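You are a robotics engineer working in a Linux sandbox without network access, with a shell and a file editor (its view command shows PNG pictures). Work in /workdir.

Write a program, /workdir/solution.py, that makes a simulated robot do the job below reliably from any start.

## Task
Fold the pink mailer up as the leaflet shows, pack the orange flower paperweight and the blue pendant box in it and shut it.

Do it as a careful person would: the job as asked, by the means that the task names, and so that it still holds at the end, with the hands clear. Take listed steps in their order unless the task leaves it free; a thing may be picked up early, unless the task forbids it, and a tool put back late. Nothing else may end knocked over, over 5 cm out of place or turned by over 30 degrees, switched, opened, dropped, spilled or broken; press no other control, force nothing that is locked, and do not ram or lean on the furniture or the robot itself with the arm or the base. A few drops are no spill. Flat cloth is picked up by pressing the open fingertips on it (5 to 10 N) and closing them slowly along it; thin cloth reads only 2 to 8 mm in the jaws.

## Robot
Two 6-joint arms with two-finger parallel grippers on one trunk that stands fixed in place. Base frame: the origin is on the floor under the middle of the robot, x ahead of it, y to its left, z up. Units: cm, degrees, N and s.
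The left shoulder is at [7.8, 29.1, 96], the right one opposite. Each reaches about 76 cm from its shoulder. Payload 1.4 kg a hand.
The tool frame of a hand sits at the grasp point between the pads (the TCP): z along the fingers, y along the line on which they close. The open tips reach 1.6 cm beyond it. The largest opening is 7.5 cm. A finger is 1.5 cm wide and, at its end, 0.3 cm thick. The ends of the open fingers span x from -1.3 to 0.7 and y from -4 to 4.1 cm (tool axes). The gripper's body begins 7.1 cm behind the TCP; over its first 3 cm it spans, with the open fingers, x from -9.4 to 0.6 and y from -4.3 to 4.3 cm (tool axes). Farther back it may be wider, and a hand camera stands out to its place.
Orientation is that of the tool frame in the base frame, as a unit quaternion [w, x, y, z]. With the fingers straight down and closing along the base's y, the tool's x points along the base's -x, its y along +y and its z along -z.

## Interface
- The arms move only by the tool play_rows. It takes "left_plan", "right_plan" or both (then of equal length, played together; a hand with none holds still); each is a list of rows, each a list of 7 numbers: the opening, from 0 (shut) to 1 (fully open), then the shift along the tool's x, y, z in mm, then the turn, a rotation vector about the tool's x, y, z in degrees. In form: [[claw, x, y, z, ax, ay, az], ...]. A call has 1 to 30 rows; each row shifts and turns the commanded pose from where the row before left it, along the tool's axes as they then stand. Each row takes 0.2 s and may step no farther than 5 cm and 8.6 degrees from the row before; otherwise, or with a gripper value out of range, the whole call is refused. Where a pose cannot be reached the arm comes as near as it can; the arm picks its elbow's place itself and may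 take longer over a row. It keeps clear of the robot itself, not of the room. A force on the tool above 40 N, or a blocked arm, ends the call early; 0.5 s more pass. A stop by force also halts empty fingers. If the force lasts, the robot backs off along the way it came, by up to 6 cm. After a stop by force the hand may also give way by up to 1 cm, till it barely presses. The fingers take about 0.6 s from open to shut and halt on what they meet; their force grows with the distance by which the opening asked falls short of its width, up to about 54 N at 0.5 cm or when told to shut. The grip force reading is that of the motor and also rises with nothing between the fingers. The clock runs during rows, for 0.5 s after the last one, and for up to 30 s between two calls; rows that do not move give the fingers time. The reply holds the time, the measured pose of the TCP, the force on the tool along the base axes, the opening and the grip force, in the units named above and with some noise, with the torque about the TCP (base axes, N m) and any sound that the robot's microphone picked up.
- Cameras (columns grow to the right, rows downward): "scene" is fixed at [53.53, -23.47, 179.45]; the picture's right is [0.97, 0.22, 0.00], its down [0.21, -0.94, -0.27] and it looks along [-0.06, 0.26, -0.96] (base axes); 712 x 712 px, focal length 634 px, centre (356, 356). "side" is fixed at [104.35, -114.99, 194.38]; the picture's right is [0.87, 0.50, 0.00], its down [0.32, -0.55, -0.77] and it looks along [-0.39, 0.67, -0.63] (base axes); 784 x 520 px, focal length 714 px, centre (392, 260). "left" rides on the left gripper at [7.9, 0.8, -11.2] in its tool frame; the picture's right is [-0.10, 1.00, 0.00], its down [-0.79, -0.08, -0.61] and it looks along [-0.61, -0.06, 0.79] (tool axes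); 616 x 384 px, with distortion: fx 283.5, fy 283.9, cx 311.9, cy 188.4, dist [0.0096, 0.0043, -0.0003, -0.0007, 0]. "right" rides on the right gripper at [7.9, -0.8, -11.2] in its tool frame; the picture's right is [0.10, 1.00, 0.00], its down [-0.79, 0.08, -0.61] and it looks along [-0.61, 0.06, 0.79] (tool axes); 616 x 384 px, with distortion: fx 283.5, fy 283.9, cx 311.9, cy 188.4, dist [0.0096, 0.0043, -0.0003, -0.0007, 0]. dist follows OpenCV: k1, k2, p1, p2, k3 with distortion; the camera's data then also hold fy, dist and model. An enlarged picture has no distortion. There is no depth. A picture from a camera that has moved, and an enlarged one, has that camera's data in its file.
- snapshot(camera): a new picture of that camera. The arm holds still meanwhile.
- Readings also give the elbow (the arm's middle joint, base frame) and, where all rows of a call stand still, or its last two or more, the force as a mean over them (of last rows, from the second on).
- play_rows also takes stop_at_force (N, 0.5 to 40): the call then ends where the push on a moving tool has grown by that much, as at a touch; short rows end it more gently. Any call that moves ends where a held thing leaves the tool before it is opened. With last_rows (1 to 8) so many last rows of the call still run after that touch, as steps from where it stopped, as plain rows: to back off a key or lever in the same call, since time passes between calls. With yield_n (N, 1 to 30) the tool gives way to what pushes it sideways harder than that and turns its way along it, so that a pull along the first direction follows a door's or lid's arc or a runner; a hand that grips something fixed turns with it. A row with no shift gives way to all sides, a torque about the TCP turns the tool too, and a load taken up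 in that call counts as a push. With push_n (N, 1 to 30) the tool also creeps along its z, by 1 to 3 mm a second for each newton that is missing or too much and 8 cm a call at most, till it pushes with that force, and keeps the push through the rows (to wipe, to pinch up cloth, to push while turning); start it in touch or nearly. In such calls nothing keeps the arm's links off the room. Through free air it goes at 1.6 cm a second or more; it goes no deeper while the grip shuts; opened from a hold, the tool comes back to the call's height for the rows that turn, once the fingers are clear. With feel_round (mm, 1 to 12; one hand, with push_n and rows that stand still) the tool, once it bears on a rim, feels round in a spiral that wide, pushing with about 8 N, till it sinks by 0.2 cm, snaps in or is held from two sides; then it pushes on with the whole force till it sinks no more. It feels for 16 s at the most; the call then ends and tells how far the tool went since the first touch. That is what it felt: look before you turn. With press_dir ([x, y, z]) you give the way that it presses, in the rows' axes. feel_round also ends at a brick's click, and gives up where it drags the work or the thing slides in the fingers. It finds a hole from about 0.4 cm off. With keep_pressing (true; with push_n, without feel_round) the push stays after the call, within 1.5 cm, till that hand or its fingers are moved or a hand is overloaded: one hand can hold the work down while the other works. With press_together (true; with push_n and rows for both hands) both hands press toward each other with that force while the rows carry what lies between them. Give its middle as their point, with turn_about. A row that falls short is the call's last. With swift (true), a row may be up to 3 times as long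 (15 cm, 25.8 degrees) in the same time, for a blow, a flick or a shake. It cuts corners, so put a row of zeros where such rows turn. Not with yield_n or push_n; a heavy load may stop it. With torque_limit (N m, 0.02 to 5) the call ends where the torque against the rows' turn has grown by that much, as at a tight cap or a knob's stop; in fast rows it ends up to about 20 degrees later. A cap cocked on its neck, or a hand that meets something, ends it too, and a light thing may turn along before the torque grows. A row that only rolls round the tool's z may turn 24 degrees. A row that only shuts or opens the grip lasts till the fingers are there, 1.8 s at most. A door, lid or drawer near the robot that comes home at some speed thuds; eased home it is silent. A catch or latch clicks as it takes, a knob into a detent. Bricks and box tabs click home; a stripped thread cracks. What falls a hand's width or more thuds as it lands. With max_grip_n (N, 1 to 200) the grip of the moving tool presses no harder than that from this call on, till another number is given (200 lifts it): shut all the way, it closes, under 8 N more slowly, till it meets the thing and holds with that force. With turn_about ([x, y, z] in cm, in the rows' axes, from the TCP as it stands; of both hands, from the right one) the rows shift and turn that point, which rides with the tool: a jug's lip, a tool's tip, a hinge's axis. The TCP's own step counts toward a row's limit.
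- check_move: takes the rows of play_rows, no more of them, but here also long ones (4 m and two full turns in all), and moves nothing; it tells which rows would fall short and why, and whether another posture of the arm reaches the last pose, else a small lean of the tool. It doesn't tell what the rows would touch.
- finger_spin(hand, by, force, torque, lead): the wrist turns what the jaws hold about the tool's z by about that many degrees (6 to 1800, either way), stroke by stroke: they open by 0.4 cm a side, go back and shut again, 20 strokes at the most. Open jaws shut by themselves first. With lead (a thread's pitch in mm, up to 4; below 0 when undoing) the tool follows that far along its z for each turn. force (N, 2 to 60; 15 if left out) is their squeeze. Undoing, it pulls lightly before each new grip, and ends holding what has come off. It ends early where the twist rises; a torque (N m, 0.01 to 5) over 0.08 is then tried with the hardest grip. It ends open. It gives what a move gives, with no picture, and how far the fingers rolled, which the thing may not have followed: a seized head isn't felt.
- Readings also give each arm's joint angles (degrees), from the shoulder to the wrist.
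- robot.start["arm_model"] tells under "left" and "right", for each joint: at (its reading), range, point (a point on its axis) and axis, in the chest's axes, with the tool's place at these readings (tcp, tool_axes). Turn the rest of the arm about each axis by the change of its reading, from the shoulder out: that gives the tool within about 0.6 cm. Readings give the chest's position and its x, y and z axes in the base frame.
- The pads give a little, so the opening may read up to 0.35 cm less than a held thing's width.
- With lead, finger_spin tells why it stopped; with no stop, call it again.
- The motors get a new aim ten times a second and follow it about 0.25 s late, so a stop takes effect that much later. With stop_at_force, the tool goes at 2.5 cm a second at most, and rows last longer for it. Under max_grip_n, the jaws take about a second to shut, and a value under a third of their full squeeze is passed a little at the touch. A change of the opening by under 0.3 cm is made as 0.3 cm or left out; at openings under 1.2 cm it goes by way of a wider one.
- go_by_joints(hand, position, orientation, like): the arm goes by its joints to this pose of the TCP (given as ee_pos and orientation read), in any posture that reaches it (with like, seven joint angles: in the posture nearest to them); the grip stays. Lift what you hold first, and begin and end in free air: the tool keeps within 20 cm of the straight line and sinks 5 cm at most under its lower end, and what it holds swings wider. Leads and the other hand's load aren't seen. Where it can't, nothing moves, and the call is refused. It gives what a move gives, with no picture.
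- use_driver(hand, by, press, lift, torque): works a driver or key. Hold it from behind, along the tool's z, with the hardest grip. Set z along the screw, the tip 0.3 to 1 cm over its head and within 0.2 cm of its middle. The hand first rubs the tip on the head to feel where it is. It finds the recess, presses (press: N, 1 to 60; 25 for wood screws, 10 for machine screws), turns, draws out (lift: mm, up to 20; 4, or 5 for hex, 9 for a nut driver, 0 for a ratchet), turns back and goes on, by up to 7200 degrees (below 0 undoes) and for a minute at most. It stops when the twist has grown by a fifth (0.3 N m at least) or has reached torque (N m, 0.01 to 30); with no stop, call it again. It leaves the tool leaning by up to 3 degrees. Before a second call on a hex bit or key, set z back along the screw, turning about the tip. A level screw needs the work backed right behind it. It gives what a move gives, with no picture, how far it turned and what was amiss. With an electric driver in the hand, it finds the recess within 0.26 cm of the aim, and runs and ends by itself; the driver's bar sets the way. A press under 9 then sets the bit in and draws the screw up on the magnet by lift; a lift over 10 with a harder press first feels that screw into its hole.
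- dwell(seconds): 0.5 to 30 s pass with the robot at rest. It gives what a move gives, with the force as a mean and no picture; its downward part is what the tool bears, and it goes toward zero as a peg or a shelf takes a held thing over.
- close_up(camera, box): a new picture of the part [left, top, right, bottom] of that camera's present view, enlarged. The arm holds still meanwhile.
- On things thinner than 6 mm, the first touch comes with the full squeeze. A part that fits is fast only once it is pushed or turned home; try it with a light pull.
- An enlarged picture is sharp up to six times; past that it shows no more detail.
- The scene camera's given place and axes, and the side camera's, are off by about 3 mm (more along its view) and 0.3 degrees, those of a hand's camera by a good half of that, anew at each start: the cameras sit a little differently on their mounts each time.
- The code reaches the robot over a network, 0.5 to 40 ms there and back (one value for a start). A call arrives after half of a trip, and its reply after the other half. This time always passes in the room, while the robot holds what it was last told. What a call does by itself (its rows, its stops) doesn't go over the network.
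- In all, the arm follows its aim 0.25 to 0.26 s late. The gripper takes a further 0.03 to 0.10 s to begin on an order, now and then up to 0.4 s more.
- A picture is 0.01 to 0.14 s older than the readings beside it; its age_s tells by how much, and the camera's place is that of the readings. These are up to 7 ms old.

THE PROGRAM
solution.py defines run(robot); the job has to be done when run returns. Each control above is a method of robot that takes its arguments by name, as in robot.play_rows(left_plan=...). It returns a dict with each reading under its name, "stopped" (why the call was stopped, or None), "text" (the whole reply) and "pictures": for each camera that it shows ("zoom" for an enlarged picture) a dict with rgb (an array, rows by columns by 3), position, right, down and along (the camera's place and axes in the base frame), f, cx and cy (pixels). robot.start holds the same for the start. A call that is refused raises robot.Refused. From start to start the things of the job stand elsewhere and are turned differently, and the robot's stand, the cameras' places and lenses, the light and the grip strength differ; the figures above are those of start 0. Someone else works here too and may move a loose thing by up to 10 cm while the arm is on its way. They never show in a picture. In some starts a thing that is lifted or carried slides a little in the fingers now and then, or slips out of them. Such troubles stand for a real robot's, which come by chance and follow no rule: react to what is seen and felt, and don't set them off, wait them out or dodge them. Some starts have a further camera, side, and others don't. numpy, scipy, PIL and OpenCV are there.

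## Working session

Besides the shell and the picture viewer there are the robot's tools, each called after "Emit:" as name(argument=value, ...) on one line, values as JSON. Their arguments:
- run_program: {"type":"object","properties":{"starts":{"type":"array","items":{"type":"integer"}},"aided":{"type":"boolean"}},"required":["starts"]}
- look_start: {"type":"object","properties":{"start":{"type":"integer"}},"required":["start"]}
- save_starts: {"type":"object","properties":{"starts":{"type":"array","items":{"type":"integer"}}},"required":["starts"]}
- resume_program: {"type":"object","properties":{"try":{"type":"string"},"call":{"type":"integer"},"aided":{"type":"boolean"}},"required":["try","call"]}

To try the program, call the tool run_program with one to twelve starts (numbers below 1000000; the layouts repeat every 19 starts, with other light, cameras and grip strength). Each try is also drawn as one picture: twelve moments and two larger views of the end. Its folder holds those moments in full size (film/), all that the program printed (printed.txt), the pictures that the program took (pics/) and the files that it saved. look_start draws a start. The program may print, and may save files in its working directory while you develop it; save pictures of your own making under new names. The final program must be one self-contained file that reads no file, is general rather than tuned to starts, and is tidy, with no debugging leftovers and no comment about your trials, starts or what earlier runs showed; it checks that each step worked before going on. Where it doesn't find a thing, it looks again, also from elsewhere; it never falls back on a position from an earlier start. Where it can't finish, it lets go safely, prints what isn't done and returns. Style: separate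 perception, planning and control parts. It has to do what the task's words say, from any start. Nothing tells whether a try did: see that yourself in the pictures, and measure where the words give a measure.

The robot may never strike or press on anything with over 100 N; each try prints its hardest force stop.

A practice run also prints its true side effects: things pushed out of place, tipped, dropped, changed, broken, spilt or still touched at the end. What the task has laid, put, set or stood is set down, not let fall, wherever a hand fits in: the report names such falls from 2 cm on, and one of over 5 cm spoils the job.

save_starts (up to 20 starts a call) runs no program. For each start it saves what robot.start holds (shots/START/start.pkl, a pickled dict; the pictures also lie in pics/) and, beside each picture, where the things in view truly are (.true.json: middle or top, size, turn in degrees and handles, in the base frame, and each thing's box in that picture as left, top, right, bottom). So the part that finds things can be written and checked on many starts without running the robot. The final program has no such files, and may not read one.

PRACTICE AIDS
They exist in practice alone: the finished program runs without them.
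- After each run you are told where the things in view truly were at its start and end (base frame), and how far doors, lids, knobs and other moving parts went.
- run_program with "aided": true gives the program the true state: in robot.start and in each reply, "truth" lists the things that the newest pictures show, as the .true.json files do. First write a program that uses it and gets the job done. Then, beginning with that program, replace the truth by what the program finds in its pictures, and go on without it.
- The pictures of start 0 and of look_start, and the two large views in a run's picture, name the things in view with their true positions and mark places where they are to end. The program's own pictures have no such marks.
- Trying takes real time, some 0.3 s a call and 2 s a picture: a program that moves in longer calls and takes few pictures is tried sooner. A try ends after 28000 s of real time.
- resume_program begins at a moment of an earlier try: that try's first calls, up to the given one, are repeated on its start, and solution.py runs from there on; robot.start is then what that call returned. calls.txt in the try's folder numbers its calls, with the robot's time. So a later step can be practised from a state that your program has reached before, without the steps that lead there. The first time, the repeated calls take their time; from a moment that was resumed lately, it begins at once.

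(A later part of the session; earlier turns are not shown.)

```bash
cd /workdir && cat src/f_skills.py src/e_order.py
```

```text
# ============================================================================ control: skills

EMPTY = 0.1  # what shut jaws read with nothing between them
BACK_OFF = -4.5 * Z  # in the hand's axes


class Hands(Body):
    """Carries out plans."""

    def __init__(self, robot):
        super().__init__(robot)
        self.eyes = Eyes(robot, self.arms)
        self.helper, self.held, self.pinching, self.way_back = None, None, False, BACK_OFF
        self.failures = 0  # of the step in hand
        self.locked = set()  # the sides whose tabs have clicked home

    def approach(self, scene, hand, pose):
        """Brings a hand near the mailer, and makes sure that this hasn't been moved meanwhile."""
        self.travel(scene, hand, pose)
        if self.failures < 3 and not self.helper and not self.eyes.in_place(scene.mailer):
            raise Moved("the mailer isn't where it was")

    def rest(self, scene):
        """Takes both arms out of the way, the upper one first."""
        for hand in sorted(SIDE, key=lambda hand: -self.arms[hand].tip[2]) * 3:
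            arm = self.arms[hand]
            try:
                if not arm.at_rest:
                    self.travel(scene, hand, Pose(*forward(hand, REST), FULL_GAP))
                if arm.adrift:
                    self.send_afresh(hand)
            except (Stuck, self.robot.Refused):
                with suppress(Stuck):
                    self.move(hand, [arm.aim.but(3 * Z - 3 * arm.aim.R[:, 2], load=NO_LOAD)], step=1.5)

    def release(self, scene):
        """Frees both hands from whatever they hold or press on, the helping one last."""
        for hand in sorted(SIDE, key=lambda hand: hand == self.helper):
            arm = self.arms[hand]
            if scene.distance(arm.tip) < 5:
                with suppress(Stuck):
                    self.let_go(hand, min(arm.gap + 3, FULL_GAP))
                    self.move(hand, [arm.aim.but(3 * Z)], step=1.5)
        self.helper = None

    def enter(self, hand, poses, step=1.0):
        """Leads a hand exactly through poses at which it should meet nothing yet."""
        arm = self.arms[hand]
        self.trim(hand, 0.3, 1)
        self.move(hand, [*poses, poses[-1]], step)
        if np.linalg.norm(arm.tip - arm.aim.tip) > 1.8:
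            raise Stuck(f"the {hand} hand met something on its way in")
        self.trim(hand, 0.3, 1)

    def pinch(self, hand, force, thickness=CARD):
        """Shuts the jaws on card, and makes sure that they have it."""
        self.set_jaws(hand, 0, force)
        if not EMPTY < self.arms[hand].gap < thickness + 0.5:
            raise Stuck(f"the {hand} hand missed the card")

    def take_hold(self, scene, plan):
        hand, hold, poses = OTHER[plan.hand], plan.hold, plan.hold_poses
        self.approach(scene, hand, poses[0])
        self.helper, self.way_back = hand, (poses[0].tip - poses[1].tip) @ poses[1].R
        self.enter(hand, poses[1:2], 1.2)
        gap = 0 if hold.pinch else poses[1].gap
        if hold.pinch:
            self.pinch(hand, hold.pinch, hold.thickness)
        turning = [pose.but(gap=0) for pose in poses[2:5] if pose.load.any()]
        self.move(hand, [poses[1].but(gap=gap, load=-hold.press * Z), *turning], step=0.6, swing=3)
        self.held, self.pinching = self.arms[hand].aim, bool(hold.pinch)

    def let_go(self, hand, gap=PINCH_GAP, way=BACK_OFF):
        """Unloads a hand, opens it if it is shut on something, and draws it back."""
        arm = self.arms[hand]
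        pose = arm.aim.but(load=NO_LOAD)
        if hand == self.helper:
            self.helper, way = None, self.way_back
        if EMPTY < arm.gap < gap or arm.gap > max(pose.gap, EMPTY) + 0.1:
            self.move(hand, [pose] + [pose.but(gap=gap)] * 3, max_grip_n=200)
            pose = pose.but(gap=gap)
        self.move(hand, [pose, pose.but(pose.R @ way)], step=1.5)

    def work(self, hand, poses, step=1.0, swing=4.0, share=1.0, **options):
        """Moves the working hand, on past stops for card that leaves the jaws, while a helping hand takes up its sideways push."""
        arm = self.arms[hand]
        for _ in range(4):
            plans = {name: [] for name in (hand, self.helper) if name}
            for pose in poses:
                rows = arm.rows_along([pose], step, swing)
                plans[hand] += rows
                if self.helper:
                    plans[self.helper] += self.rows_to_resist(pose.tip, -share * pose.load[:3] * [1, 1, 0], len(rows))
            if self.play(plans, **options):
                return
            poses = poses[np.argmin([pose.distance(arm.aim.but(gap=arm.gap)) for pose in poses]):]

    def rows_to_resist(self, point, push, count):
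        """Rows in which the helping hand builds up a push that acts at a point."""
        helper, held = self.arms[self.helper], self.held
        twist = np.cross(point - held.tip, push) * self.pinching
        loads = np.linspace(helper.aim.load, np.r_[push[:2], held.load[2], twist], count + 1)[1:]
        return [row for load in loads for row in helper.rows_to(held.but(load=load))]

    def steer(self, hand, poses, most, tolerance=0.3, tries=2, step=1.0):
        """Leads the fingertips through poses, pushing harder, up to a limit, where they lag behind."""
        arm, extra = self.arms[hand], np.zeros(3)
        for pose in poses:
            for _ in range(tries + 2 * (pose is poses[-1])):
                load = pose.load[:3] + extra
                load *= min(1, most / max(np.linalg.norm(load), 1e-6))
                self.work(hand, [pose.but(load=load)], step)
                lag = pose.tip - arm.tip
                extra = load - pose.load[:3] + 0.7 * np.linalg.solve(arm.compliance() + 0.08 * np.eye(3), lag)
                if np.linalg.norm(lag) < tolerance:
                    break

    def slide_in(self, hand, poses, most):
        """Slides the fingertips through poses, easing them off the table where they jam on it; gives the lag that is left."""
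        arm, load = self.arms[hand], np.zeros(3)
        self.move(hand, poses, step=0.9)
        for _ in range(5):
            lag = poses[-1].tip - arm.tip
            if np.linalg.norm(lag) < 0.45:
                break
            load += lag * [1.1, 1.1, 2.8]
            load *= min(1, most / np.linalg.norm(load))
            self.work(hand, [poses[-1].but(load=load)])
        return np.linalg.norm(poses[-1].tip - arm.tip)

    def push_along(self, hand, poses, pushes, force, lead=5):
        """Pushes the fingertips along a path, aiming just ahead of them, and harder, up to the given pushes, where they stall."""
        arm, path = self.arms[hand], finely([pose.but(load=push) for pose, push in zip(poses, pushes)], 0.25)
        tips, last = np.array([pose.tip for pose in path]), len(path) - 1
        at, push, aside, stalls = 0, force, np.zeros(3), 0
        while at < last - 1 and stalls < 6:
            aim = min(at + lead, last)
            way = unit(path[at].load[:3])
            self.work(hand, [path[aim].but(load=push * way + aside)], step=1.3, swing=6)
            now = at + np.linalg.norm(tips[at:aim + 8] - arm.tip, axis=1).argmin()
            off, tangent = tips[now] - arm.tip, unit(tips[min(now + 2, last)] - tips[max(now - 2, 0)])
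            aside = 0.7 * aside + 0.5 * np.linalg.solve(arm.compliance() + 0.08 * np.eye(3), off - tangent * (off @ tangent))
            aside /= max(np.linalg.norm(aside) / 2.5, 1)
            push = np.clip(push + 2.2 * (0.8 - min((now - at) / (aim - at), 1.3)), 0, max(np.linalg.norm(path[now].load), 6 + stalls))
            stalls = 0 if now > at + 1 else stalls + 1
            at = now

    def lift_edge(self, scene, plan):
        hand, low = plan.hand, plan.poses[1]
        down = -STRADDLE_PRESS * Z

        def rolled(angle, share=1.0):
            T = turn(plan.along, angle)
            tip = plan.foot + T @ (low.tip - plan.foot)
            return Pose(tip, T @ low.R, 0, np.r_[down, share * np.cross(plan.foot - tip, down)])

        self.approach(scene, hand, plan.poses[0])
        self.move(hand, [low.but(0.4 * Z), low.but(0.4 * Z)], step=1)
        self.trim(hand)
        self.move(hand, [low.but(load=-4 * Z), low.but(load=down)], step=1)
        self.set_jaws(hand, 0, (16, 19, 14)[self.failures % 3])
        self.move(hand, [rolled(0, share) for share in (0.3, 0.6, 0.8, 1)] + [rolled(angle) for angle in np.arange(2.5, plan.roll + 2.6, 2.5)])
        self.wait(3)
        last, gap = self.arms[hand].aim, min(self.arms[hand].gap + 0.7, FULL_GAP)
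        easing = [last.but(gap=gap + share * (FULL_GAP - gap), load=(1 - share) * last.load) for share in (0, 0, 0.15, 0.3, 0.45, 0.6, 0.8, 1)]
        self.move(hand, [*easing, plan.poses[-1].but(gap=FULL_GAP)], step=1.5, max_grip_n=200)

    def sweep(self, scene, plan):
        """Folds a panel well past its place and holds it there, so that it springs back to its place."""
        hand, entry = plan.hand, len(plan.poses) - len(plan.angles)
        self.take_hold(scene, plan)
        self.travel(scene, hand, plan.poses[0])
        self.trim(hand, 0.3, 1)
        if self.slide_in(hand, plan.poses[1:entry], 2 * plan.force + 2) > 1.6:
            raise Stuck(f"the fingertips didn't get behind the {plan.panel}")
        self.push_along(hand, plan.poses[entry - 1:], plan.pushes[:1] + plan.pushes, plan.force)
        self.wait(10)
        reached = np.argmin([np.linalg.norm(pose.tip - self.arms[hand].tip) for pose in plan.poses[entry:]])
        clear = np.abs(plan.angles - (SPRING_BACK * plan.angles[reached] - 22)).argmin()
        back = plan.poses[entry + clear:entry + max(reached, clear + 1)][::-1]
        self.work(hand, [*back, back[-1].but(-0.5 * unit(plan.pushes[clear]) - 5 * back[-1].R[:, 2])], step=1.5)
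        self.let_go(self.helper)

    def turn_pinched(self, hand, poses, grip, swing):
        """Pinches card at the first pose, turns it through the others, holds it there, and lets go of it on the way back."""
        self.pinch(hand, grip)
        turning = [pose.but(gap=0) for pose in poses[1:]]
        self.work(hand, turning, step=0.6, swing=swing)
        self.wait(10)
        self.work(hand, turning[-2:-4:-1], step=0.6, swing=swing)
        self.let_go(hand, poses[0].gap)

    def turn_by_ear(self, scene, plan):
        self.take_hold(scene, plan)
        for mailer, poses in plan.strokes:
            self.travel(scene.having(mailer), plan.hand, poses[0])
            self.enter(plan.hand, poses[1:3], 0.9)
            self.turn_pinched(plan.hand, poses[2:], 45, 3)
        self.let_go(self.helper)

    def turn_flap(self, scene, plan):
        self.take_hold(scene, plan)
        self.travel(scene, plan.hand, plan.poses[0])
        self.enter(plan.hand, plan.poses[1:2], 1.2)
        self.turn_pinched(plan.hand, plan.poses[1:], 35, 4)
        self.let_go(self.helper)

    def squeeze_flap(self, scene, plan):
        hand, poses = plan.hand, plan.poses
        if plan.hold:
            self.take_hold(scene, plan)
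        self.approach(scene, hand, poses[0])
        self.trim(hand)
        self.work(hand, poses[1:plan.shut], step=0.5, max_grip_n=20)
        self.steer(hand, poses[plan.shut - 1:plan.shut], 9, tolerance=0.45)
        self.work(hand, [poses[plan.shut]] * 3 + poses[plan.shut:plan.held + 1], step=0.6, swing=3, max_grip_n=25)
        self.wait(10)
        self.work(hand, [pose for pose in poses[plan.held + 1:] for _ in range(2)], max_grip_n=200)
        if plan.hold:
            self.let_go(self.helper)

    def shut_lid(self, scene, plan):
        hand, (above, near, *closing, away) = plan.hand, plan.poses
        self.approach(scene, hand, above)
        self.trim(hand)
        self.move(hand, [near], step=0.6, max_grip_n=25)
        self.steer(hand, closing, 9, step=0.4)
        self.work(hand, [closing[-1].but(load=-force * Z) for force in (10, 10, 18, 18)])
        self.wait(10)
        self.work(hand, [closing[-1].but(load=NO_LOAD)] + [away.but(-3.7 * Z)] * 3 + [away], max_grip_n=200)

    def crease_top(self, scene, plan, slip):
        hand, poses = plan.hand, [pose.but(slip) for pose in plan.creasing]
        inward = -scene.mailer.way(outward(hand), 0)
        self.travel(scene, hand, poses[0])
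        self.trim(hand, 0.3, 1)
        self.move(hand, poses[1:3], step=1)
        self.steer(hand, poses[3:4], 5)
        outer, top, inner = side_flap(hand)
        slip = self.eyes.slip(scene.mailer.folded({outer: 10, top: 9, inner: 33}))
        poses = [pose.but(slip) for pose in poses]
        self.steer(hand, poses[4:-1], 5)
        presses = [poses[-2].but(load=side * inward - down * Z) for down, side in ((6, 3), (12, 6), (18, 9), (24, 10), (28, 8))]
        self.work(hand, [pose for press in presses for pose in (press, press)] + [poses[-1].but(load=3 * inward - 26 * Z)], share=0.7)
        self.wait(10)
        last = poses[-1]
        self.work(hand, [last, last.but(2 * Z), last.but(3 * Z - 4 * last.R[:, 2])])

    def short_of_helper(self, hand, start, goal):
        """The pose, as far from one toward another as may be, in which the working arm's wrist just clears the helping one's."""
        arm, helper = self.arms[hand], self.arms[self.helper]
        poses = [start.toward(goal, share) for share in np.linspace(1, 0.5, 11)]
        is_clear = lambda pose: (arm_clearance(arm.sent_balls(pose), helper.sent_balls(self.held)) > -0.9
                                 and arm_clearance(arm.balls(pose), helper.balls(self.held)) > -1.6)
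        return next(filter(is_clear, poses), poses[-1])

    def roll_in(self, scene, plan, slip):
        """Rolls a creased side flap in and rocks the jaws on it; tells whether its tab clicked home."""
        hand, arm = plan.hand, self.arms[plan.hand]
        self.travel(scene, hand, plan.rolling[0].but(slip))
        self.trim(hand)
        self.steer(hand, [pose.but(slip) for pose in plan.rolling[1:]], 6, step=0.6)
        self.heard = ""
        level, farthest = (pose.but(slip) for pose in plan.rocking)
        for grip in (12, 15, 19, 15):
            if plan.propped and grip == 15:  # the back ear has to make way for the wall's top
                self.held = self.held.turned(scene.mailer.at(0, HALF_DEPTH), turn(scene.mailer.way(1, 0), SNUG - PROPPED))
            tilted = self.short_of_helper(hand, level, farthest)
            self.work(hand, [tilted.but(gap=arm.gap + 0.6)] * 2, swing=3, max_grip_n=200)
            self.work(hand, [tilted] * 3, max_grip_n=grip)
            for _ in range(2):  # one stroke lifts the tab over the base, the other sinks it into its slot
                self.work(hand, [level.but((arm.tip - level.tip) * Z + 0.2 * Z, load=level.load + np.r_[3 * Z, 0, 0, 0])] * 2, swing=2)
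                self.work(hand, [tilted.but(load=tilted.load - np.r_[1.5 * Z, 0, 0, 0])] * 2, swing=2)
                if "click" in self.heard:
                    break
            if "click" in self.heard:
                break
        self.work(hand, [level.but(load=NO_LOAD)], swing=2)
        self.let_go(hand, PINCH_GAP if "click" in self.heard else FULL_GAP)
        return "click" in self.heard

    def fold_side(self, scene, plan):
        """Creases and rolls in a side flap, following the mailer where it slides meanwhile."""
        self.take_hold(scene, plan)
        standing = scene.mailer.folded({BACK: PROPPED} if plan.propped else {})

        def followed():
            slip = self.eyes.slip(standing)
            return scene.having(standing.put(standing.place + slip)), plan, slip

        if plan.creasing:
            self.crease_top(*followed())
            standing = standing.folded(dict(zip(side_flap(plan.hand), CREASED)))
        if self.roll_in(*followed()):
            self.locked.add(plan.hand)
        self.let_go(self.helper)

    def shift(self, scene, plan):
        hand, poses = plan.hand, plan.poses
        self.approach(scene, hand, poses[0])
        self.enter(hand, poses[1:2], 1.5)
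        self.pinch(hand, 20)
        self.move(hand, [pose.but(gap=0) for pose in poses[2:]], step=1.5, swing=4)
        self.let_go(hand, way=(poses[0].tip - poses[1].tip) @ poses[1].R)

    def pull_out(self, scene, plan):
        hand, (above, *sliding) = plan.hand, plan.poses
        pull = np.r_[TABLE_FRICTION * 2 * DRAG_PRESS * unit(sliding[-1].tip - sliding[0].tip), 0, 0, 0]
        self.take_hold(scene, plan)
        self.travel(scene, hand, above)
        self.move(hand, [sliding[0].but(load=NO_LOAD), sliding[0]] + [pose.but(load=pose.load + pull) for pose in sliding + sliding[-1:]], step=0.5)
        self.let_go(hand)
        self.let_go(self.helper)

    def drag(self, scene, plan, press=DRAG_PRESS):
        routes = {"left": plan.poses, "right": plan.hold_poses}
        self.travel(scene, "left", routes["left"][0])
        self.approach(scene, "right", routes["right"][0])

        def pressed(poses):
            sliding = [b.but(load=press * (TABLE_FRICTION * unit(b.tip - a.tip) - Z)) for a, b in zip(poses[1:], poses[2:])]
            return [poses[1], poses[1].but(load=-press * Z), *sliding, sliding[-1], poses[-1], poses[-1].but(3 * Z)]

        self.move_both({hand: pressed(poses) for hand, poses in routes.items()}, step=0.8)

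    def take_item(self, scene, plan, spot):
        """Grips an item, after looking on the way down whether it is still in its place; gives the hand's pose."""
        hand, item, arm = plan.hand, plan.item, self.arms[plan.hand]
        above, take = plan.poses[:2]
        self.travel(scene, hand, above)
        for lower in (take.but(2.8 * Z), None):
            seen = spot(self.eyes.view(hand), item.name) or spot(self.eyes.view("scene"), item.name)
            off = np.inf if seen is None else np.linalg.norm(seen.foot - item.foot)
            if self.failures < (5 if seen else 2) and (seen or lower) and (off > 1.5 or item.name == BOX and abs(wrap(seen.yaw - item.yaw, 180)) > 12):
                raise Moved(f"the {item.name} isn't where it was")
            if off < 1.5:
                take = plan.poses[1].but(take.R[:, 1] * ((seen.foot - item.foot) @ take.R[:, 1]))
            self.move(hand, [take.but(2.8 * Z) if lower else take] * 2, step=1.5 if lower else 0.8)
            self.trim(hand, 0.15 if lower else 0.2, 1 + bool(lower))
        if arm.tip[2] < take.tip[2] + 0.7:
            self.set_jaws(hand, 0, 14)
        if arm.aim.gap or not plan.is_held(arm.gap):
            scene.misses.append(take)
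            self.move(hand, [take] * 3 + [above], step=1.5, max_grip_n=200)
            raise Stuck(f"the jaws missed the {item.name}")
        return take

    def carry(self, scene, plan, spot):
        """Takes an item and sets it down: in its new place, or back in the old one if the way there is barred."""
        hand, arm = plan.hand, self.arms[plan.hand]
        above, _, over, put = plan.poses
        take = self.take_item(scene, plan, spot)
        holds = lambda: plan.is_held(arm.gap)
        for high, low in ((over, put), (above, take)):
            with suppress(Stuck):
                self.move(hand, [arm.aim.but(max(above.tip[2] - arm.aim.tip[2], 0) * Z, gap=0)], step=1.5)
                if holds():
                    self.travel(plan.others, hand, high.but(gap=0), plan.cargo)
                    self.trim(hand, 0.2, 1)
                if holds():
                    return self.set_down(hand, low)
        raise Stuck(f"the {plan.item.name} " + ("can't be set down" if holds() else "slipped out"))

    def set_down(self, hand, pose):
        arm = self.arms[hand]
        self.move(hand, [pose.but(gap=0), pose.but(gap=0, load=-2 * Z)], step=0.8)
        free = pose.but(gap=min(arm.gap + 1.1, FULL_GAP))
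        self.move(hand, [free] * 3, max_grip_n=200)
        self.move(hand, [free.but((TABLE + CARRYING + 0.5 - pose.tip[2]) * Z)], step=1.2)


# ============================================================================ planning: what comes next, and where

FLAT_PLACE, TRAY_PLACE, LID_PLACE = (38, 12, -78), (43, 14, -82), (44, 12, -80)  # where the arms reach well
TIPPED = {LID: 34, TUCK: 84}
FRONT_EARS, BACK_EARS = ("left front ear", "right front ear"), ("left back ear", "right back ear")
WINGS = ("left lid wing", "right lid wing")
SHUT = {LID: 91, TUCK: 88, **dict.fromkeys(WINGS, 90)}
SPLAYED = dict.fromkeys(FRONT_EARS, -40)  # by the side flaps, when the front wall is folded far over
RAISED, WELL_RAISED = 10, 21  # the folds from which a fingertip fits under a panel's edge, barely and with ease


class Step:
    """One thing to do to the mailer: its planner, the skill that carries the plan out, and the folds that it should leave."""

    def __init__(self, name, planner, skill, folds, place):
        self.name, self.planner, self.skill, self.folds, self.place = name, planner, skill, folds, place


def find_place(scene, planner, favourite, elsewhere):
    """A free place for the mailer, near a favourite one, at which a step is easy; else the least hard one."""
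    places = favourite + np.array([(x, y, yaw) for x in range(-14, 9, 2) for y in range(-36, 16, 3) for yaw in range(-48, 49, 8)])
    room = scene.room_for(places)
    rank = np.linalg.norm((places - favourite) * [1, 0.5, 0.35], axis=1) + beyond(-room, -4, 1.2) + np.where(room < 0.6, np.inf, 0)
    rank[stride(places, scene.mailer.place) < 5 * elsewhere] = np.inf
    best, least, chance = scene.mailer.place, np.inf, np.random.default_rng(0)
    for count in range(130):
        if least < (EASY + min(count, 10) if count < 50 else FAIR):
            break
        if count % 65 < 25 and np.isfinite(rank.min()):
            place = places[rank.argmin()]
            rank += 8 * np.exp(-(stride(places, place) / 4.5) ** 2)
            rank[(places == place).all(1)] = np.inf
        else:
            nearby = best + chance.normal(0, [1.5, 2, 7], (40, 3))
            place = nearby[np.minimum(scene.room_for(nearby), 0.4).argmax()]
        cost = planner(scene.having(scene.mailer.put(place))).cost + 50 * max(-scene.room_for(place), 0)
        if cost < least:
            best, least = place, cost
    return best


def lift_step(panel, roll):
    return Step(f"raise the edge of the {panel}", lambda scene: plan_lift_edge(scene, panel, roll), "lift_edge", {panel: 16}, FLAT_PLACE)


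def front_wall_step(folds, tries):
    name, lift = "fold up the front wall", lift_step(FRONT, 42)
    if folds[FRONT] < (WELL_RAISED if tries[lift.name] < min(2 + tries[name], 5) else RAISED):
        return lift
    if folds[FRONT] < 83:
        return Step(name, lambda scene: plan_front_wall(scene, 157 + 3 * min(tries[name], 2)), "sweep", {FRONT: 92, **SPLAYED}, FLAT_PLACE)
    return None


def plan_back_ear_lift(scene):
    """Raises the edge of that ear by which the back wall is easier to fold up."""
    plans = []
    for ear in BACK_EARS:
        plans.append(plan_lift_edge(scene, ear, 36))
        plans[-1].cost = max(plans[-1].cost, plan_back_wall(scene.having(scene.mailer.folded({ear: 16})), ear).cost)
    return cheapest(plans)


def back_wall_step(folds, tries, enough=38):
    name, ears = "fold up the back wall", [ear for ear in BACK_EARS if folds[ear] < 55]
    if folds[BACK] > (enough if tries[name] < 3 else 28) or not ears:
        return None
    ear = max(ears, key=folds.get)
    if folds[ear] < RAISED and folds[BACK] < 14:
        return Step("raise the edge of a back ear", plan_back_ear_lift, "lift_edge", dict.fromkeys(BACK_EARS, 8), FLAT_PLACE)
    return Step(name, lambda scene: plan_back_wall(scene, ear), "turn_by_ear", {BACK: 44, ear: 27}, FLAT_PLACE)


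def ear_step(folds, tries):
    for side in SIDE:
        if sum(folds[panel] for panel in side_flap(side)) < RAISED:
            return lift_step(side + " inner wall", 40)
    if tries["fold up the back wall"] < 2 and (step := back_wall_step(folds, tries, 30)):
        return step
    for ear in FRONT_EARS + BACK_EARS[::-1]:
        if folds[ear] < 76:
            name = "fold in the " + ear
            return Step(name, lambda scene: plan_ear(scene, ear, 152 + 4 * min(tries[name], 2)), "sweep", {ear: 89}, TRAY_PLACE)
    return None


def side_step(folds, tries, locked):
    for side in ("right", "left"):
        name, (outer, top, inner) = f"roll in the {side} side", side_flap(side)
        if folds[outer] + folds[top] + folds[inner] < RAISED:
            return lift_step(inner, 40)
        if folds[outer] < 75 or side not in locked and (tries[name] < 2 or folds[top] + folds[inner] < 160):
            return Step(name, lambda scene: plan_side(scene, side), "fold_side", {BACK: 90, **dict(zip(side_flap(side), ROLLED))}, TRAY_PLACE)
    return None


def wing_step(folds, tries):
    for wing in WINGS:
        if folds[wing] < 45:
            return Step("bend the " + wing, lambda scene: plan_turn_wing(scene, wing, 108), "turn_flap", {wing: 62}, LID_PLACE)
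        if folds[wing] < 80:
            return Step("fold in the " + wing, lambda scene: plan_squeeze_wing(scene, wing), "squeeze_flap", {wing: 90}, LID_PLACE)
    return None


def plan_tip_lid(scene):
    """The mailer is hard to move once its lid is tipped, so its place has to do for shutting too."""
    plan = plan_squeeze_tuck_flap(scene, 62)
    plan.cost = max(plan.cost, plan_shut(scene.having(scene.mailer.folded(TIPPED))).cost)
    return plan


def lid_step(folds, tries):
    name = "tip the lid"
    if folds[LID] > 83:
        for flap in (TUCK, *WINGS):
            if folds[flap] < (60 if flap == TUCK else 35):
                raise Stuck(f"the {flap} sticks out")
        if folds[LID] > 88.5 or tries["press the lid home"] == 2:
            return None
        return Step("press the lid home", plan_shut, "shut_lid", SHUT, LID_PLACE)
    if folds[LID] < 20 and folds[TUCK] < 35:
        return Step("bend the tuck flap", lambda scene: plan_turn_tuck_flap(scene, 90), "turn_flap", {TUCK: 49}, LID_PLACE)
    if folds[LID] < 20 and folds[TUCK] < 66:
        return Step("fold in the tuck flap", plan_squeeze_tuck_flap, "squeeze_flap", {TUCK: 78}, LID_PLACE)
    if folds[LID] < 20 or folds[LID] < 60 and (folds[TUCK] < 66 or folds[TUCK] < 76 and tries[name] < 2 + tries["shut the lid"]):
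        return Step(name, plan_tip_lid, "squeeze_flap", {**TIPPED, LID: max(folds[LID], TIPPED[LID])}, LID_PLACE)
    return Step("shut the lid", plan_shut, "shut_lid", SHUT, LID_PLACE)
```

```bash
cd /workdir && cat src/g_job.py src/b_eyes.py; diff src/e_steps.py /tmp/src_104/e_steps.py
```

```text
# ============================================================================ the job

SWINGS = (-25, 30)  # outward and inward


class Job:
    """Looks, chooses the next step, has it done, and looks again."""

    def __init__(self, robot):
        self.hands = Hands(robot)
        self.eyes, self.scene = self.hands.eyes, None
        self.board, self.items, self.packed = None, {}, False

    @property
    def mailer(self):
        return self.scene.mailer

    def stages(self):
        return [
            ("find the things", self.get_ready),
            ("free the blank", self.free_blank),
            ("fold up the front wall", lambda: self.work_through(front_wall_step)),
            ("fold up the back wall", lambda: self.work_through(back_wall_step)),
            ("fold in the ears", lambda: self.work_through(ear_step)),
            ("roll in the sides", lambda: self.work_through(lambda folds, tries: side_step(folds, tries, self.hands.locked))),
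            ("pack the paperweight and the pendant box", self.pack),
            ("fold in the lid's wings", lambda: self.work_through(wing_step)),
            ("tuck the lid in", lambda: self.work_through(lid_step)),
        ]

    # ---------------------------------------------------------------- looking

    def level(self, point):
        """The height of what would carry an item at a place."""
        on_board = self.board and self.board.block().distance(np.r_[point[:2], TABLE]) < 0.3
        return TABLE + (BOARD_HEIGHT if on_board else CARD if self.in_tray(point) else 0)

    def in_tray(self, point):
        return (np.abs((point - self.mailer.origin) @ self.mailer.axes)[:2] < [WALL_U, HALF_DEPTH]).all()

    def spot(self, view, name):
        rim = np.array([self.mailer.at(u, v, 5.3) for u, v in product((-7.7, 7.7), (-4.9, 4.9))])
        return find_item(view, name, self.level, rim)

    def note_item(self, item):
        if item and (not self.scene.table or self.scene.table.distance(item.foot) < 0):
            self.items[item.name] = item
            self.scene.things[item.name] = item.block()
            return item
        return None

    def note_loose_things(self, view):
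        """Takes in whatever a view from above shows of the leaflet, the board and the items."""
        leaflet, known = find_leaflet(view, self.mailer), self.scene.things.get("leaflet")
        if leaflet and known and np.linalg.norm(leaflet.centre - known.centre) < 15:
            self.scene.things["leaflet"] = leaflet
        self.board = find_board(view, self.board)
        if self.board:
            self.scene.things["board"] = self.board.block()
        for name in SEATS:
            self.note_item(self.spot(view, name))

    def note_furniture(self, view):
        if leaflet := find_leaflet(view, self.mailer) or self.scene.things.get("leaflet"):
            corner, axes = find_table(view, leaflet, self.mailer.origin)
            self.scene.things.update(leaflet=leaflet, wall=Block((-TABLE_WIDTH - 30, -10, 0), (-TABLE_WIDTH, 80, 120), corner, axes))
            self.scene.table = Block((-TABLE_WIDTH, 0, -99), (0, 60, 99), corner, axes)

    def swing_arms(self, angle):
        """Swings the resting arms about their shoulders, those that have room for it."""
        posture = REST + [angle, 0, 0, 0, 0, 0]
        for hand in SIDE:
            room = self.scene.clearance(arm_balls(hand, posture, FULL_GAP), other=self.hands.arms[OTHER[hand]].balls())
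            if angle == 0 or room > 2 and (self.scene.table or angle > 0):
                with suppress(Stuck):
                    self.hands.travel(self.scene, hand, Pose(*forward(hand, posture), FULL_GAP))

    def views_from_above(self):
        """Views of the whole table, with the arms at rest and then swung either way."""
        for angle in (0, *SWINGS):
            self.swing_arms(angle)
            yield self.eyes.view("scene")

    def views_from_aside(self):
        """Views from the resting hands, tilted up to see the back of the table, and set right by the mailer in them."""
        for hand, tilt in product(("right", "left"), (-22, -8)):
            self.hands.rest(self.scene)
            tip, R = forward(hand, REST)
            with suppress(Stuck):
                self.hands.travel(self.scene, hand, Pose(tip, R @ turn(Y, tilt), FULL_GAP))
            yield aimed(self.eyes.view(hand), self.mailer, 3, (5, 4, 3, 2, 1))

    def views_of(self, points):
        """Ever more views of some places, and then of the whole table."""
        for point in points:
            yield self.eyes.view("scene", point, 16)
            for hand in SIDE:
                plan = plan_viewpoint(self.scene, hand, point, 30)
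                if plan.cost < FAIR:
                    with suppress(Stuck):
                        self.hands.travel(self.scene, hand, plan.poses[0])
                    view = self.eyes.view(hand)
                    self.hands.rest(self.scene)
                    yield view
        yield from self.views_from_above()

    def locate(self, name, near=None):
        """Looks for an item, near a place, on the board and in the mailer, till it is seen."""
        points = [near, self.board and self.board.foot, self.mailer.origin]
        for view in self.views_of(point for point in points if point is not None):
            if self.note_item(self.spot(view, name)):
                self.hands.rest(self.scene)
                return self.items[name]
        self.hands.rest(self.scene)
        raise Stuck(f"the {name} isn't to be seen")

    def survey(self):
        """Finds everything from above, or else from aside."""
        for view in self.views_from_above():
            self.scene.mailer = fit_place(view, search_mailer(view, self.mailer, range(-180, 180, 4)))
            self.note_furniture(view)
            self.note_loose_things(view)
            if self.scene.table and self.board and len(self.items) == len(SEATS) and agreement(view, self.mailer, 0.5)[0] > 0.4:
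                return
        if not self.scene.table:
            leaflet = next(filter(None, (find_leaflet(aside, self.mailer) for aside in self.views_from_aside())), None)
            if not leaflet:
                raise Stuck("the table and the leaflet aren't to be seen")
            self.scene.things["leaflet"] = leaflet
            self.note_furniture(view)

    def calibrate(self):
        """Looks at the flat blank with each hand's camera in several postures, and learns where the hands truly are."""
        for _ in range(3):
            self.hands.rest(self.scene)
            self.scene.mailer = self.find_mailer(self.eyes.view_of(self.mailer))[0]
            shots = [("scene", self.eyes.as_given("scene", self.mailer.at(0, 6), 27))]
            for hand in SIDE:
                for pose in plan_tour(self.scene, hand):
                    with suppress(Stuck):
                        self.hands.travel(self.scene, hand, pose)
                        self.hands.wait(0.5)
                        shots.append((hand, self.eyes.as_given(hand)))
                self.hands.rest(self.scene)
            if self.eyes.in_place(self.mailer) and np.median(self.eyes.calibrate(self.mailer, shots)) > 0.6:
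                self.scene.misreadings = {hand: arm.misreading for hand, arm in self.hands.arms.items()}
                return
        raise Stuck("the hands' cameras don't agree on where the mailer lies")

    def get_ready(self):
        self.scene = Scene(Mailer((40, 0), -90), {})
        self.survey()
        self.calibrate()
        for name in SEATS.keys() - self.items.keys():
            with suppress(Stuck):
                self.locate(name)
        self.look()

    def find_mailer(self, view, other_folds=()):
        """The mailer, folded as thought or else in another way, as a view from above shows it; and that view, or a new one if it has moved."""
        shapes = [self.mailer, self.mailer.folded(dict(other_folds))][:1 + bool(other_folds)]
        likeness = lambda pair: agreement(pair[1], pair[0])[0]
        best = max(((fit_place(view, shape), view) for shape in shapes), key=likeness)
        if likeness(best) > 0.6:
            return best
        whole = self.eyes.view("scene")
        found = [fit_place(whole, search_mailer(whole, shape, range(-100, 101, 4))) for shape in shapes]
        views = [self.eyes.view_of(mailer) for mailer in found]
        return max(best, *((fit_place(again, mailer), again) for mailer, again in zip(found, views)), key=likeness)

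    def look(self, doubtful=()):
        """Takes the arms out of the way and sees how the mailer lies and is folded, and where the items are.

        doubtful gives the panels that have been worked on, with the folds that they have if not those thought.
        """
        self.hands.rest(self.scene)
        mailer, above = self.find_mailer(self.eyes.view_of(self.mailer), doubtful)
        others = [self.eyes.view_of(mailer, hand) for hand in SIDE]
        for angle in SWINGS:
            if any(all(is_covered(view, mailer, panel) for view in (above, *others[2:])) for panel in doubtful):
                self.swing_arms(angle)
                others.append(self.eyes.view_of(mailer))
        self.hands.rest(self.scene)
        self.scene.mailer = fit_mailer(above, others, mailer, doubtful)
        for side in self.hands.locked:  # its inner folds are better known than they are seen
            if self.mailer.folds[side + " outer wall"] > 80:
                self.scene.mailer = self.mailer.folded(dict(zip(side_flap(side)[1:], ROLLED[1:])))
        if not self.packed:
            self.note_loose_things(self.eyes.view("scene"))

    # ---------------------------------------------------------------- folding

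    def free_blank(self):
        """Slides the blank from under the leaflet's stand, if that rests on it."""
        for _ in range(4):
            if self.scene.things["leaflet"].distance(rim_points(self.mailer, slice(None))[0] + 0.5 * Z).min() > 0.3:
                return
            self.attempt(Step("pull the blank from under the leaflet", plan_pull_out, "pull_out", {}, None))

    def move_mailer(self, goal):
        """Takes the mailer toward a place, leg by leg, as long as that gets it nearer."""
        setbacks = 0
        while (left := stride(self.mailer.place, goal)) > 2 and setbacks < 3:
            plan = plan_move(self.scene, goal)
            if plan.cost > RISKY:
                return
            (self.hands.drag if plan.hold_poses else self.hands.shift)(self.scene, plan)
            self.scene.mailer = self.mailer.put(plan.end)
            self.look()
            setbacks += stride(self.mailer.place, goal) > left - 1

    def make_room(self, planner, favourite, elsewhere=False):
        """A plan for a step, for which the mailer is first moved if it has to be, or if the step keeps failing where it is."""
        plan = planner(self.scene)
        for again in (False, True):
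            if favourite is not None and (plan.cost > (FAIR if again else EASY) or elsewhere and not again):
                self.move_mailer(find_place(self.scene, planner, favourite, elsewhere and not again))
                plan = planner(self.scene)
        if plan.cost > RISKY:
            raise Stuck("the arms can't get at it")
        return plan

    def attempt(self, step, elsewhere=False):
        try:
            plan = self.make_room(step.planner, step.place, elsewhere)
            getattr(self.hands, step.skill)(self.scene, plan)
        except Stuck as trouble:
            print(f"Trying to {step.name}: {trouble}")
            self.hands.release(self.scene)
            self.look(step.folds)
        else:
            before = {panel: self.mailer.folds[panel] for panel in step.folds}
            self.scene.mailer = self.mailer.folded(step.folds)
            self.look(before)

    def work_through(self, next_step):
        """Takes steps, each chosen by the folds as they are seen, till none is left."""
        tries = Counter()
        while step := next_step(self.mailer.folds, tries):
            if tries[step.name] == 6:
                raise Stuck(f"failed to {step.name}")
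            self.hands.failures = tries[step.name]
            self.attempt(step, tries[step.name] in (2, 4))
            tries[step.name] += 1

    # ---------------------------------------------------------------- packing

    def is_packed(self, item):
        return all(self.in_tray(corner) for corner in item.corners())

    def next_carry(self, loose):
        """The plan that brings an item into the tray, or first to a place from which that is easier."""
        def planner(scene):
            plan = cheapest(plan_packing(scene, item) for item in loose)
            return plan if plan.cost < EASY else cheapest([plan, plan_parking(scene, plan.item)])

        return self.make_room(planner, TRAY_PLACE)

    def pack(self):
        """Carries the items into the tray till both are seen lying in it."""
        places = {name: self.items[name].foot if name in self.items else None for name in SEATS}
        self.hands.failures = 0
        for _ in range(12):
            items = [self.locate(name, place) for name, place in places.items()]
            places = {item.name: item.foot for item in items}
            loose = [item for item in items if not self.is_packed(item)]
            if not loose:
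                self.packed = True
                for name in SEATS:
                    del self.scene.things[name]
                return
            try:
                plan = self.next_carry(loose)
                self.hands.carry(self.scene, plan, self.spot)
                places[plan.item.name] = plan.foot
                del self.scene.things[plan.item.name]
                self.hands.failures = 0
            except Stuck as trouble:
                print(f"Trying to pack: {trouble}")
                self.hands.failures += 1
                self.hands.release(self.scene)
            self.look()
        raise Stuck("failed to pack " + " and ".join(item.name for item in loose))


def run(robot):
    job = Job(robot)
    stages = job.stages()
    for done, (_, stage) in enumerate(stages):
        try:
            stage()
        except Stuck as trouble:
            job.hands.release(job.scene)
            job.hands.rest(job.scene)
            print(f"Stopped: {trouble}. Not done: " + "; ".join(name for name, _ in stages[done:]) + ".")
            return
    print("The mailer is folded, packed and shut.")


# ============================================================================ perception: the cameras


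FINGER_ENDS = np.array([(0.6, 3.97, 0.05), (0.6, -3.97, 0.05)])  # of open fingers, as the hand's camera sees them


def find_finger_end(view, near):
    """The pixel at which a dark finger ends against something light; not a number where there is no such end."""
    u, v = np.int32(near)
    window = view.bright[v - 16:v + 30, u - 20:u + 21]
    dark, light = np.percentile(window[-5:], 15), np.median(window[:4])
    cover = np.clip((0.75 * light + 0.25 * dark - window) / max(0.5 * (light - dark), 0.01), 0, 1)
    widths, rows = cover.sum(1), np.arange(len(cover))
    if light < 2.2 * dark or widths[:3].max() > 1:
        return np.full(2, np.nan)
    end = np.interp(2.5, np.maximum.accumulate(widths), rows)
    middles = cover @ np.arange(41) / np.maximum(widths, 0.1)
    return np.array([u - 20 + np.interp(end + np.arange(2, 7), rows, middles).mean(), v - 16 + end])


class Eyes:
    """Takes pictures, and knows by how much the cameras' given places are off."""

    def __init__(self, robot, arms):
        self.robot, self.arms = robot, arms
        self.lenses = {camera: View(robot.start["pictures"][camera]) for camera in ("scene", *SIDE)}
        self.errors = {camera: np.zeros(6) for camera in self.lenses}
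        self.mounts = {}
        for hand, arm in arms.items():
            view, (tip, R) = self.lenses[hand], arm.read_pose
            self.mounts[hand] = (view.eye - tip) @ R, R.T @ view.axes

    def corrected(self, camera, view, error, misreading=None):
        """A view from where its camera truly is."""
        view = copy.copy(view)
        if camera in SIDE:
            (tip, R), (place, axes) = (misreading or self.arms[camera].misreading).true_pose(view.joints), self.mounts[camera]
            view.eye, view.axes = tip + R @ place, R @ axes
        view.eye, view.axes = view.eye + view.axes @ error[:3], view.axes @ rot_exp(error[3:])
        return view

    def window(self, camera, around, half):
        """The part of a camera's picture that reaches so far round a point."""
        lens = copy.copy(self.lenses[camera])
        if camera in SIDE:
            (tip, R), (place, axes) = self.arms[camera].pose, self.mounts[camera]
            lens.eye, lens.axes = tip + R @ place, R @ axes
        middle, reach = lens.project(around), half * lens.f / lens.depth(around)
        box = np.clip([middle - reach, middle + reach], 0, lens.size)
        return [int(edge) for edge in box.ravel()] if (box[1] - box[0]).min() > 40 else None

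    def as_given(self, camera, around=None, half=0.0):
        """A camera's whole view, or an enlarged part of it."""
        box = half and self.window(camera, around, half)
        view = View(self.robot.close_up(camera=camera, box=box)["pictures"]["zoom"] if box else self.robot.snapshot(camera=camera)["pictures"][camera])
        if camera in SIDE:
            place, axes = self.mounts[camera]
            R = view.axes @ axes.T
            view.joints = inverse(camera, view.eye - R @ place, R)[0] - JOINT_PLAY * self.arms[camera].rub
        return view

    def view(self, camera, around=None, half=0.0):
        view = self.corrected(camera, self.as_given(camera, around, half), self.errors[camera])
        for hand in set(SIDE) - {camera}:
            view.hide(self.arms[hand].balls(), RADII + 0.3)
        return view

    def view_of(self, mailer, camera="scene"):
        points = rim_points(mailer, slice(None))[0]
        middle = (points.min(0) + points.max(0)) / 2
        return self.view(camera, middle, np.linalg.norm(points - middle, axis=1).max() + 2)

    def in_place(self, mailer):
        """Whether the mailer still lies where it is taken to be."""
        view = self.view_of(mailer)
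        seen = fit_place(view, mailer)
        share, count = agreement(view, seen)
        return count < 40 or share > 0.4 and np.linalg.norm(seen.origin - mailer.origin) < 0.45 and abs(seen.yaw - mailer.yaw) < 2

    def slip(self, mailer):
        """How far the middle of the mailer has slid, as far as that is clearly seen."""
        view = self.view_of(mailer)
        seen = fit_place(view, mailer)
        share, count = agreement(view, seen)
        return (seen.origin - mailer.origin) * (share > 0.45 and count > 60 and np.linalg.norm(seen.origin - mailer.origin) < 2.5)

    def mounting_error(self, hand, views):
        """How far a hand's camera sits from its given place, by where it sees the open fingers, and how unsure that is."""
        (place, axes), lens = self.mounts[hand], self.lenses[hand]
        ends = (FINGER_ENDS - place) @ axes
        pixels = lambda shift: lens.centre + lens.f * (ends - shift)[:, :2] / (ends - shift)[:, 2:]
        seen = np.array([[find_finger_end(view, near) for near in pixels(0)] for view in views]).reshape(-1, 2, 2)
        if np.isfinite(seen).sum(0).min() < 2:
            return np.zeros(3), 0.2
        return least_squares(lambda shift: (pixels(shift) - np.nanmedian(seen, 0)).ravel(), np.zeros(3)).x, 0.04

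    def calibrate(self, mailer, shots):
        """Finds the cameras' errors and the arms' misreadings for which pictures, as given, all show the same mailer."""
        mounts = {hand: self.mounting_error(hand, [view for camera, view in shots if camera == hand]) for hand in SIDE}

        def parts(x):
            errors, misreadings = {"scene": x[3:9]}, {"scene": None}
            for hand, values in zip(SIDE, x[9:].reshape(2, 15)):
                errors[hand], misreadings[hand] = values[:6] + np.r_[mounts[hand][0], 0, 0, 0], Misreading(hand, values[6:12], values[12:])
            return errors, misreadings

        def model(x):
            state, (errors, misreadings) = nudged(mailer, x[:3]), parts(x)
            return [(state, self.corrected(camera, view, errors[camera], misreadings[camera])) for camera, view in shots]

        spreads = [1, 1, 1, 0.3, 0.3, 0.5, 0.3, 0.3, 0.3]
        for hand in SIDE:
            spreads += [mounts[hand][1]] * 3 + [0.17] * 3 + [0.4] * 3 + [2.5] * 3 + [0.4, 0.3, 0.2]
        x = adjust(model, spreads, (4, 4, 3, 2, 1.4, 1, 0.7, 0.5, 0.4, 0.3, 0.3))
        self.errors, misreadings = parts(x)
        for hand, arm in self.arms.items():
            arm.learn(misreadings[hand])
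        return [agreement(view, state, 0.5)[0] for state, view in model(x)]
391c391
<     plan = plan_with_help(scene, hand, stations, holding_tray(mailer, OTHER[hand], [station.mailer for station in stations[2:]]), attitudes)
---
>     plan = plan_with_help(scene, hand, stations, holding_tray(mailer, OTHER[hand], [stations[-1].mailer]), attitudes)
441c441
<     slanting = np.interp(mailer.folds[TUCK], (45, 70), (1.1, 2.6))  # keeps the finger from missing a steep flap's edge
---
>     slanting = np.interp(mailer.folds[TUCK], (45, 70), (0.9, 2.3))  # keeps the finger from missing a steep flap's edge
443c443
<         (5, mailer.folds[TUCK], slanting, 5.5 - slanting, 0), (2, 62, 2.6, 2.9, 2), (0.1, 92, 3.2, 2.3, 6), (-1.5, 118, 2.9, 1.7, 6),
---
>         (5, mailer.folds[TUCK], slanting, 5.5 - slanting, 0), (1.8, 62, 2.3, 3.2, 2), (0.1, 92, 2.9, 2.6, 5), (-1.5, 118, 2.9, 2, 5),
451,454c451
<     stations, attitudes = astride_lid(mailer, TUCK, stroke), along_lid(mailer, range(-35, 36, 5))
<     states = [station.mailer for station in stations[:5:2]]
<     plan = cheapest(plan_alone(scene, hand, stations, attitudes) if tipped else
<                     plan_with_help(scene, hand, stations, holding_tray(mailer, OTHER[hand], states), attitudes) for hand in SIDE)
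---
>     plan = cheapest(plan_alone(scene, hand, astride_lid(mailer, TUCK, stroke), along_lid(mailer, range(-35, 36, 5))) for hand in SIDE)
```

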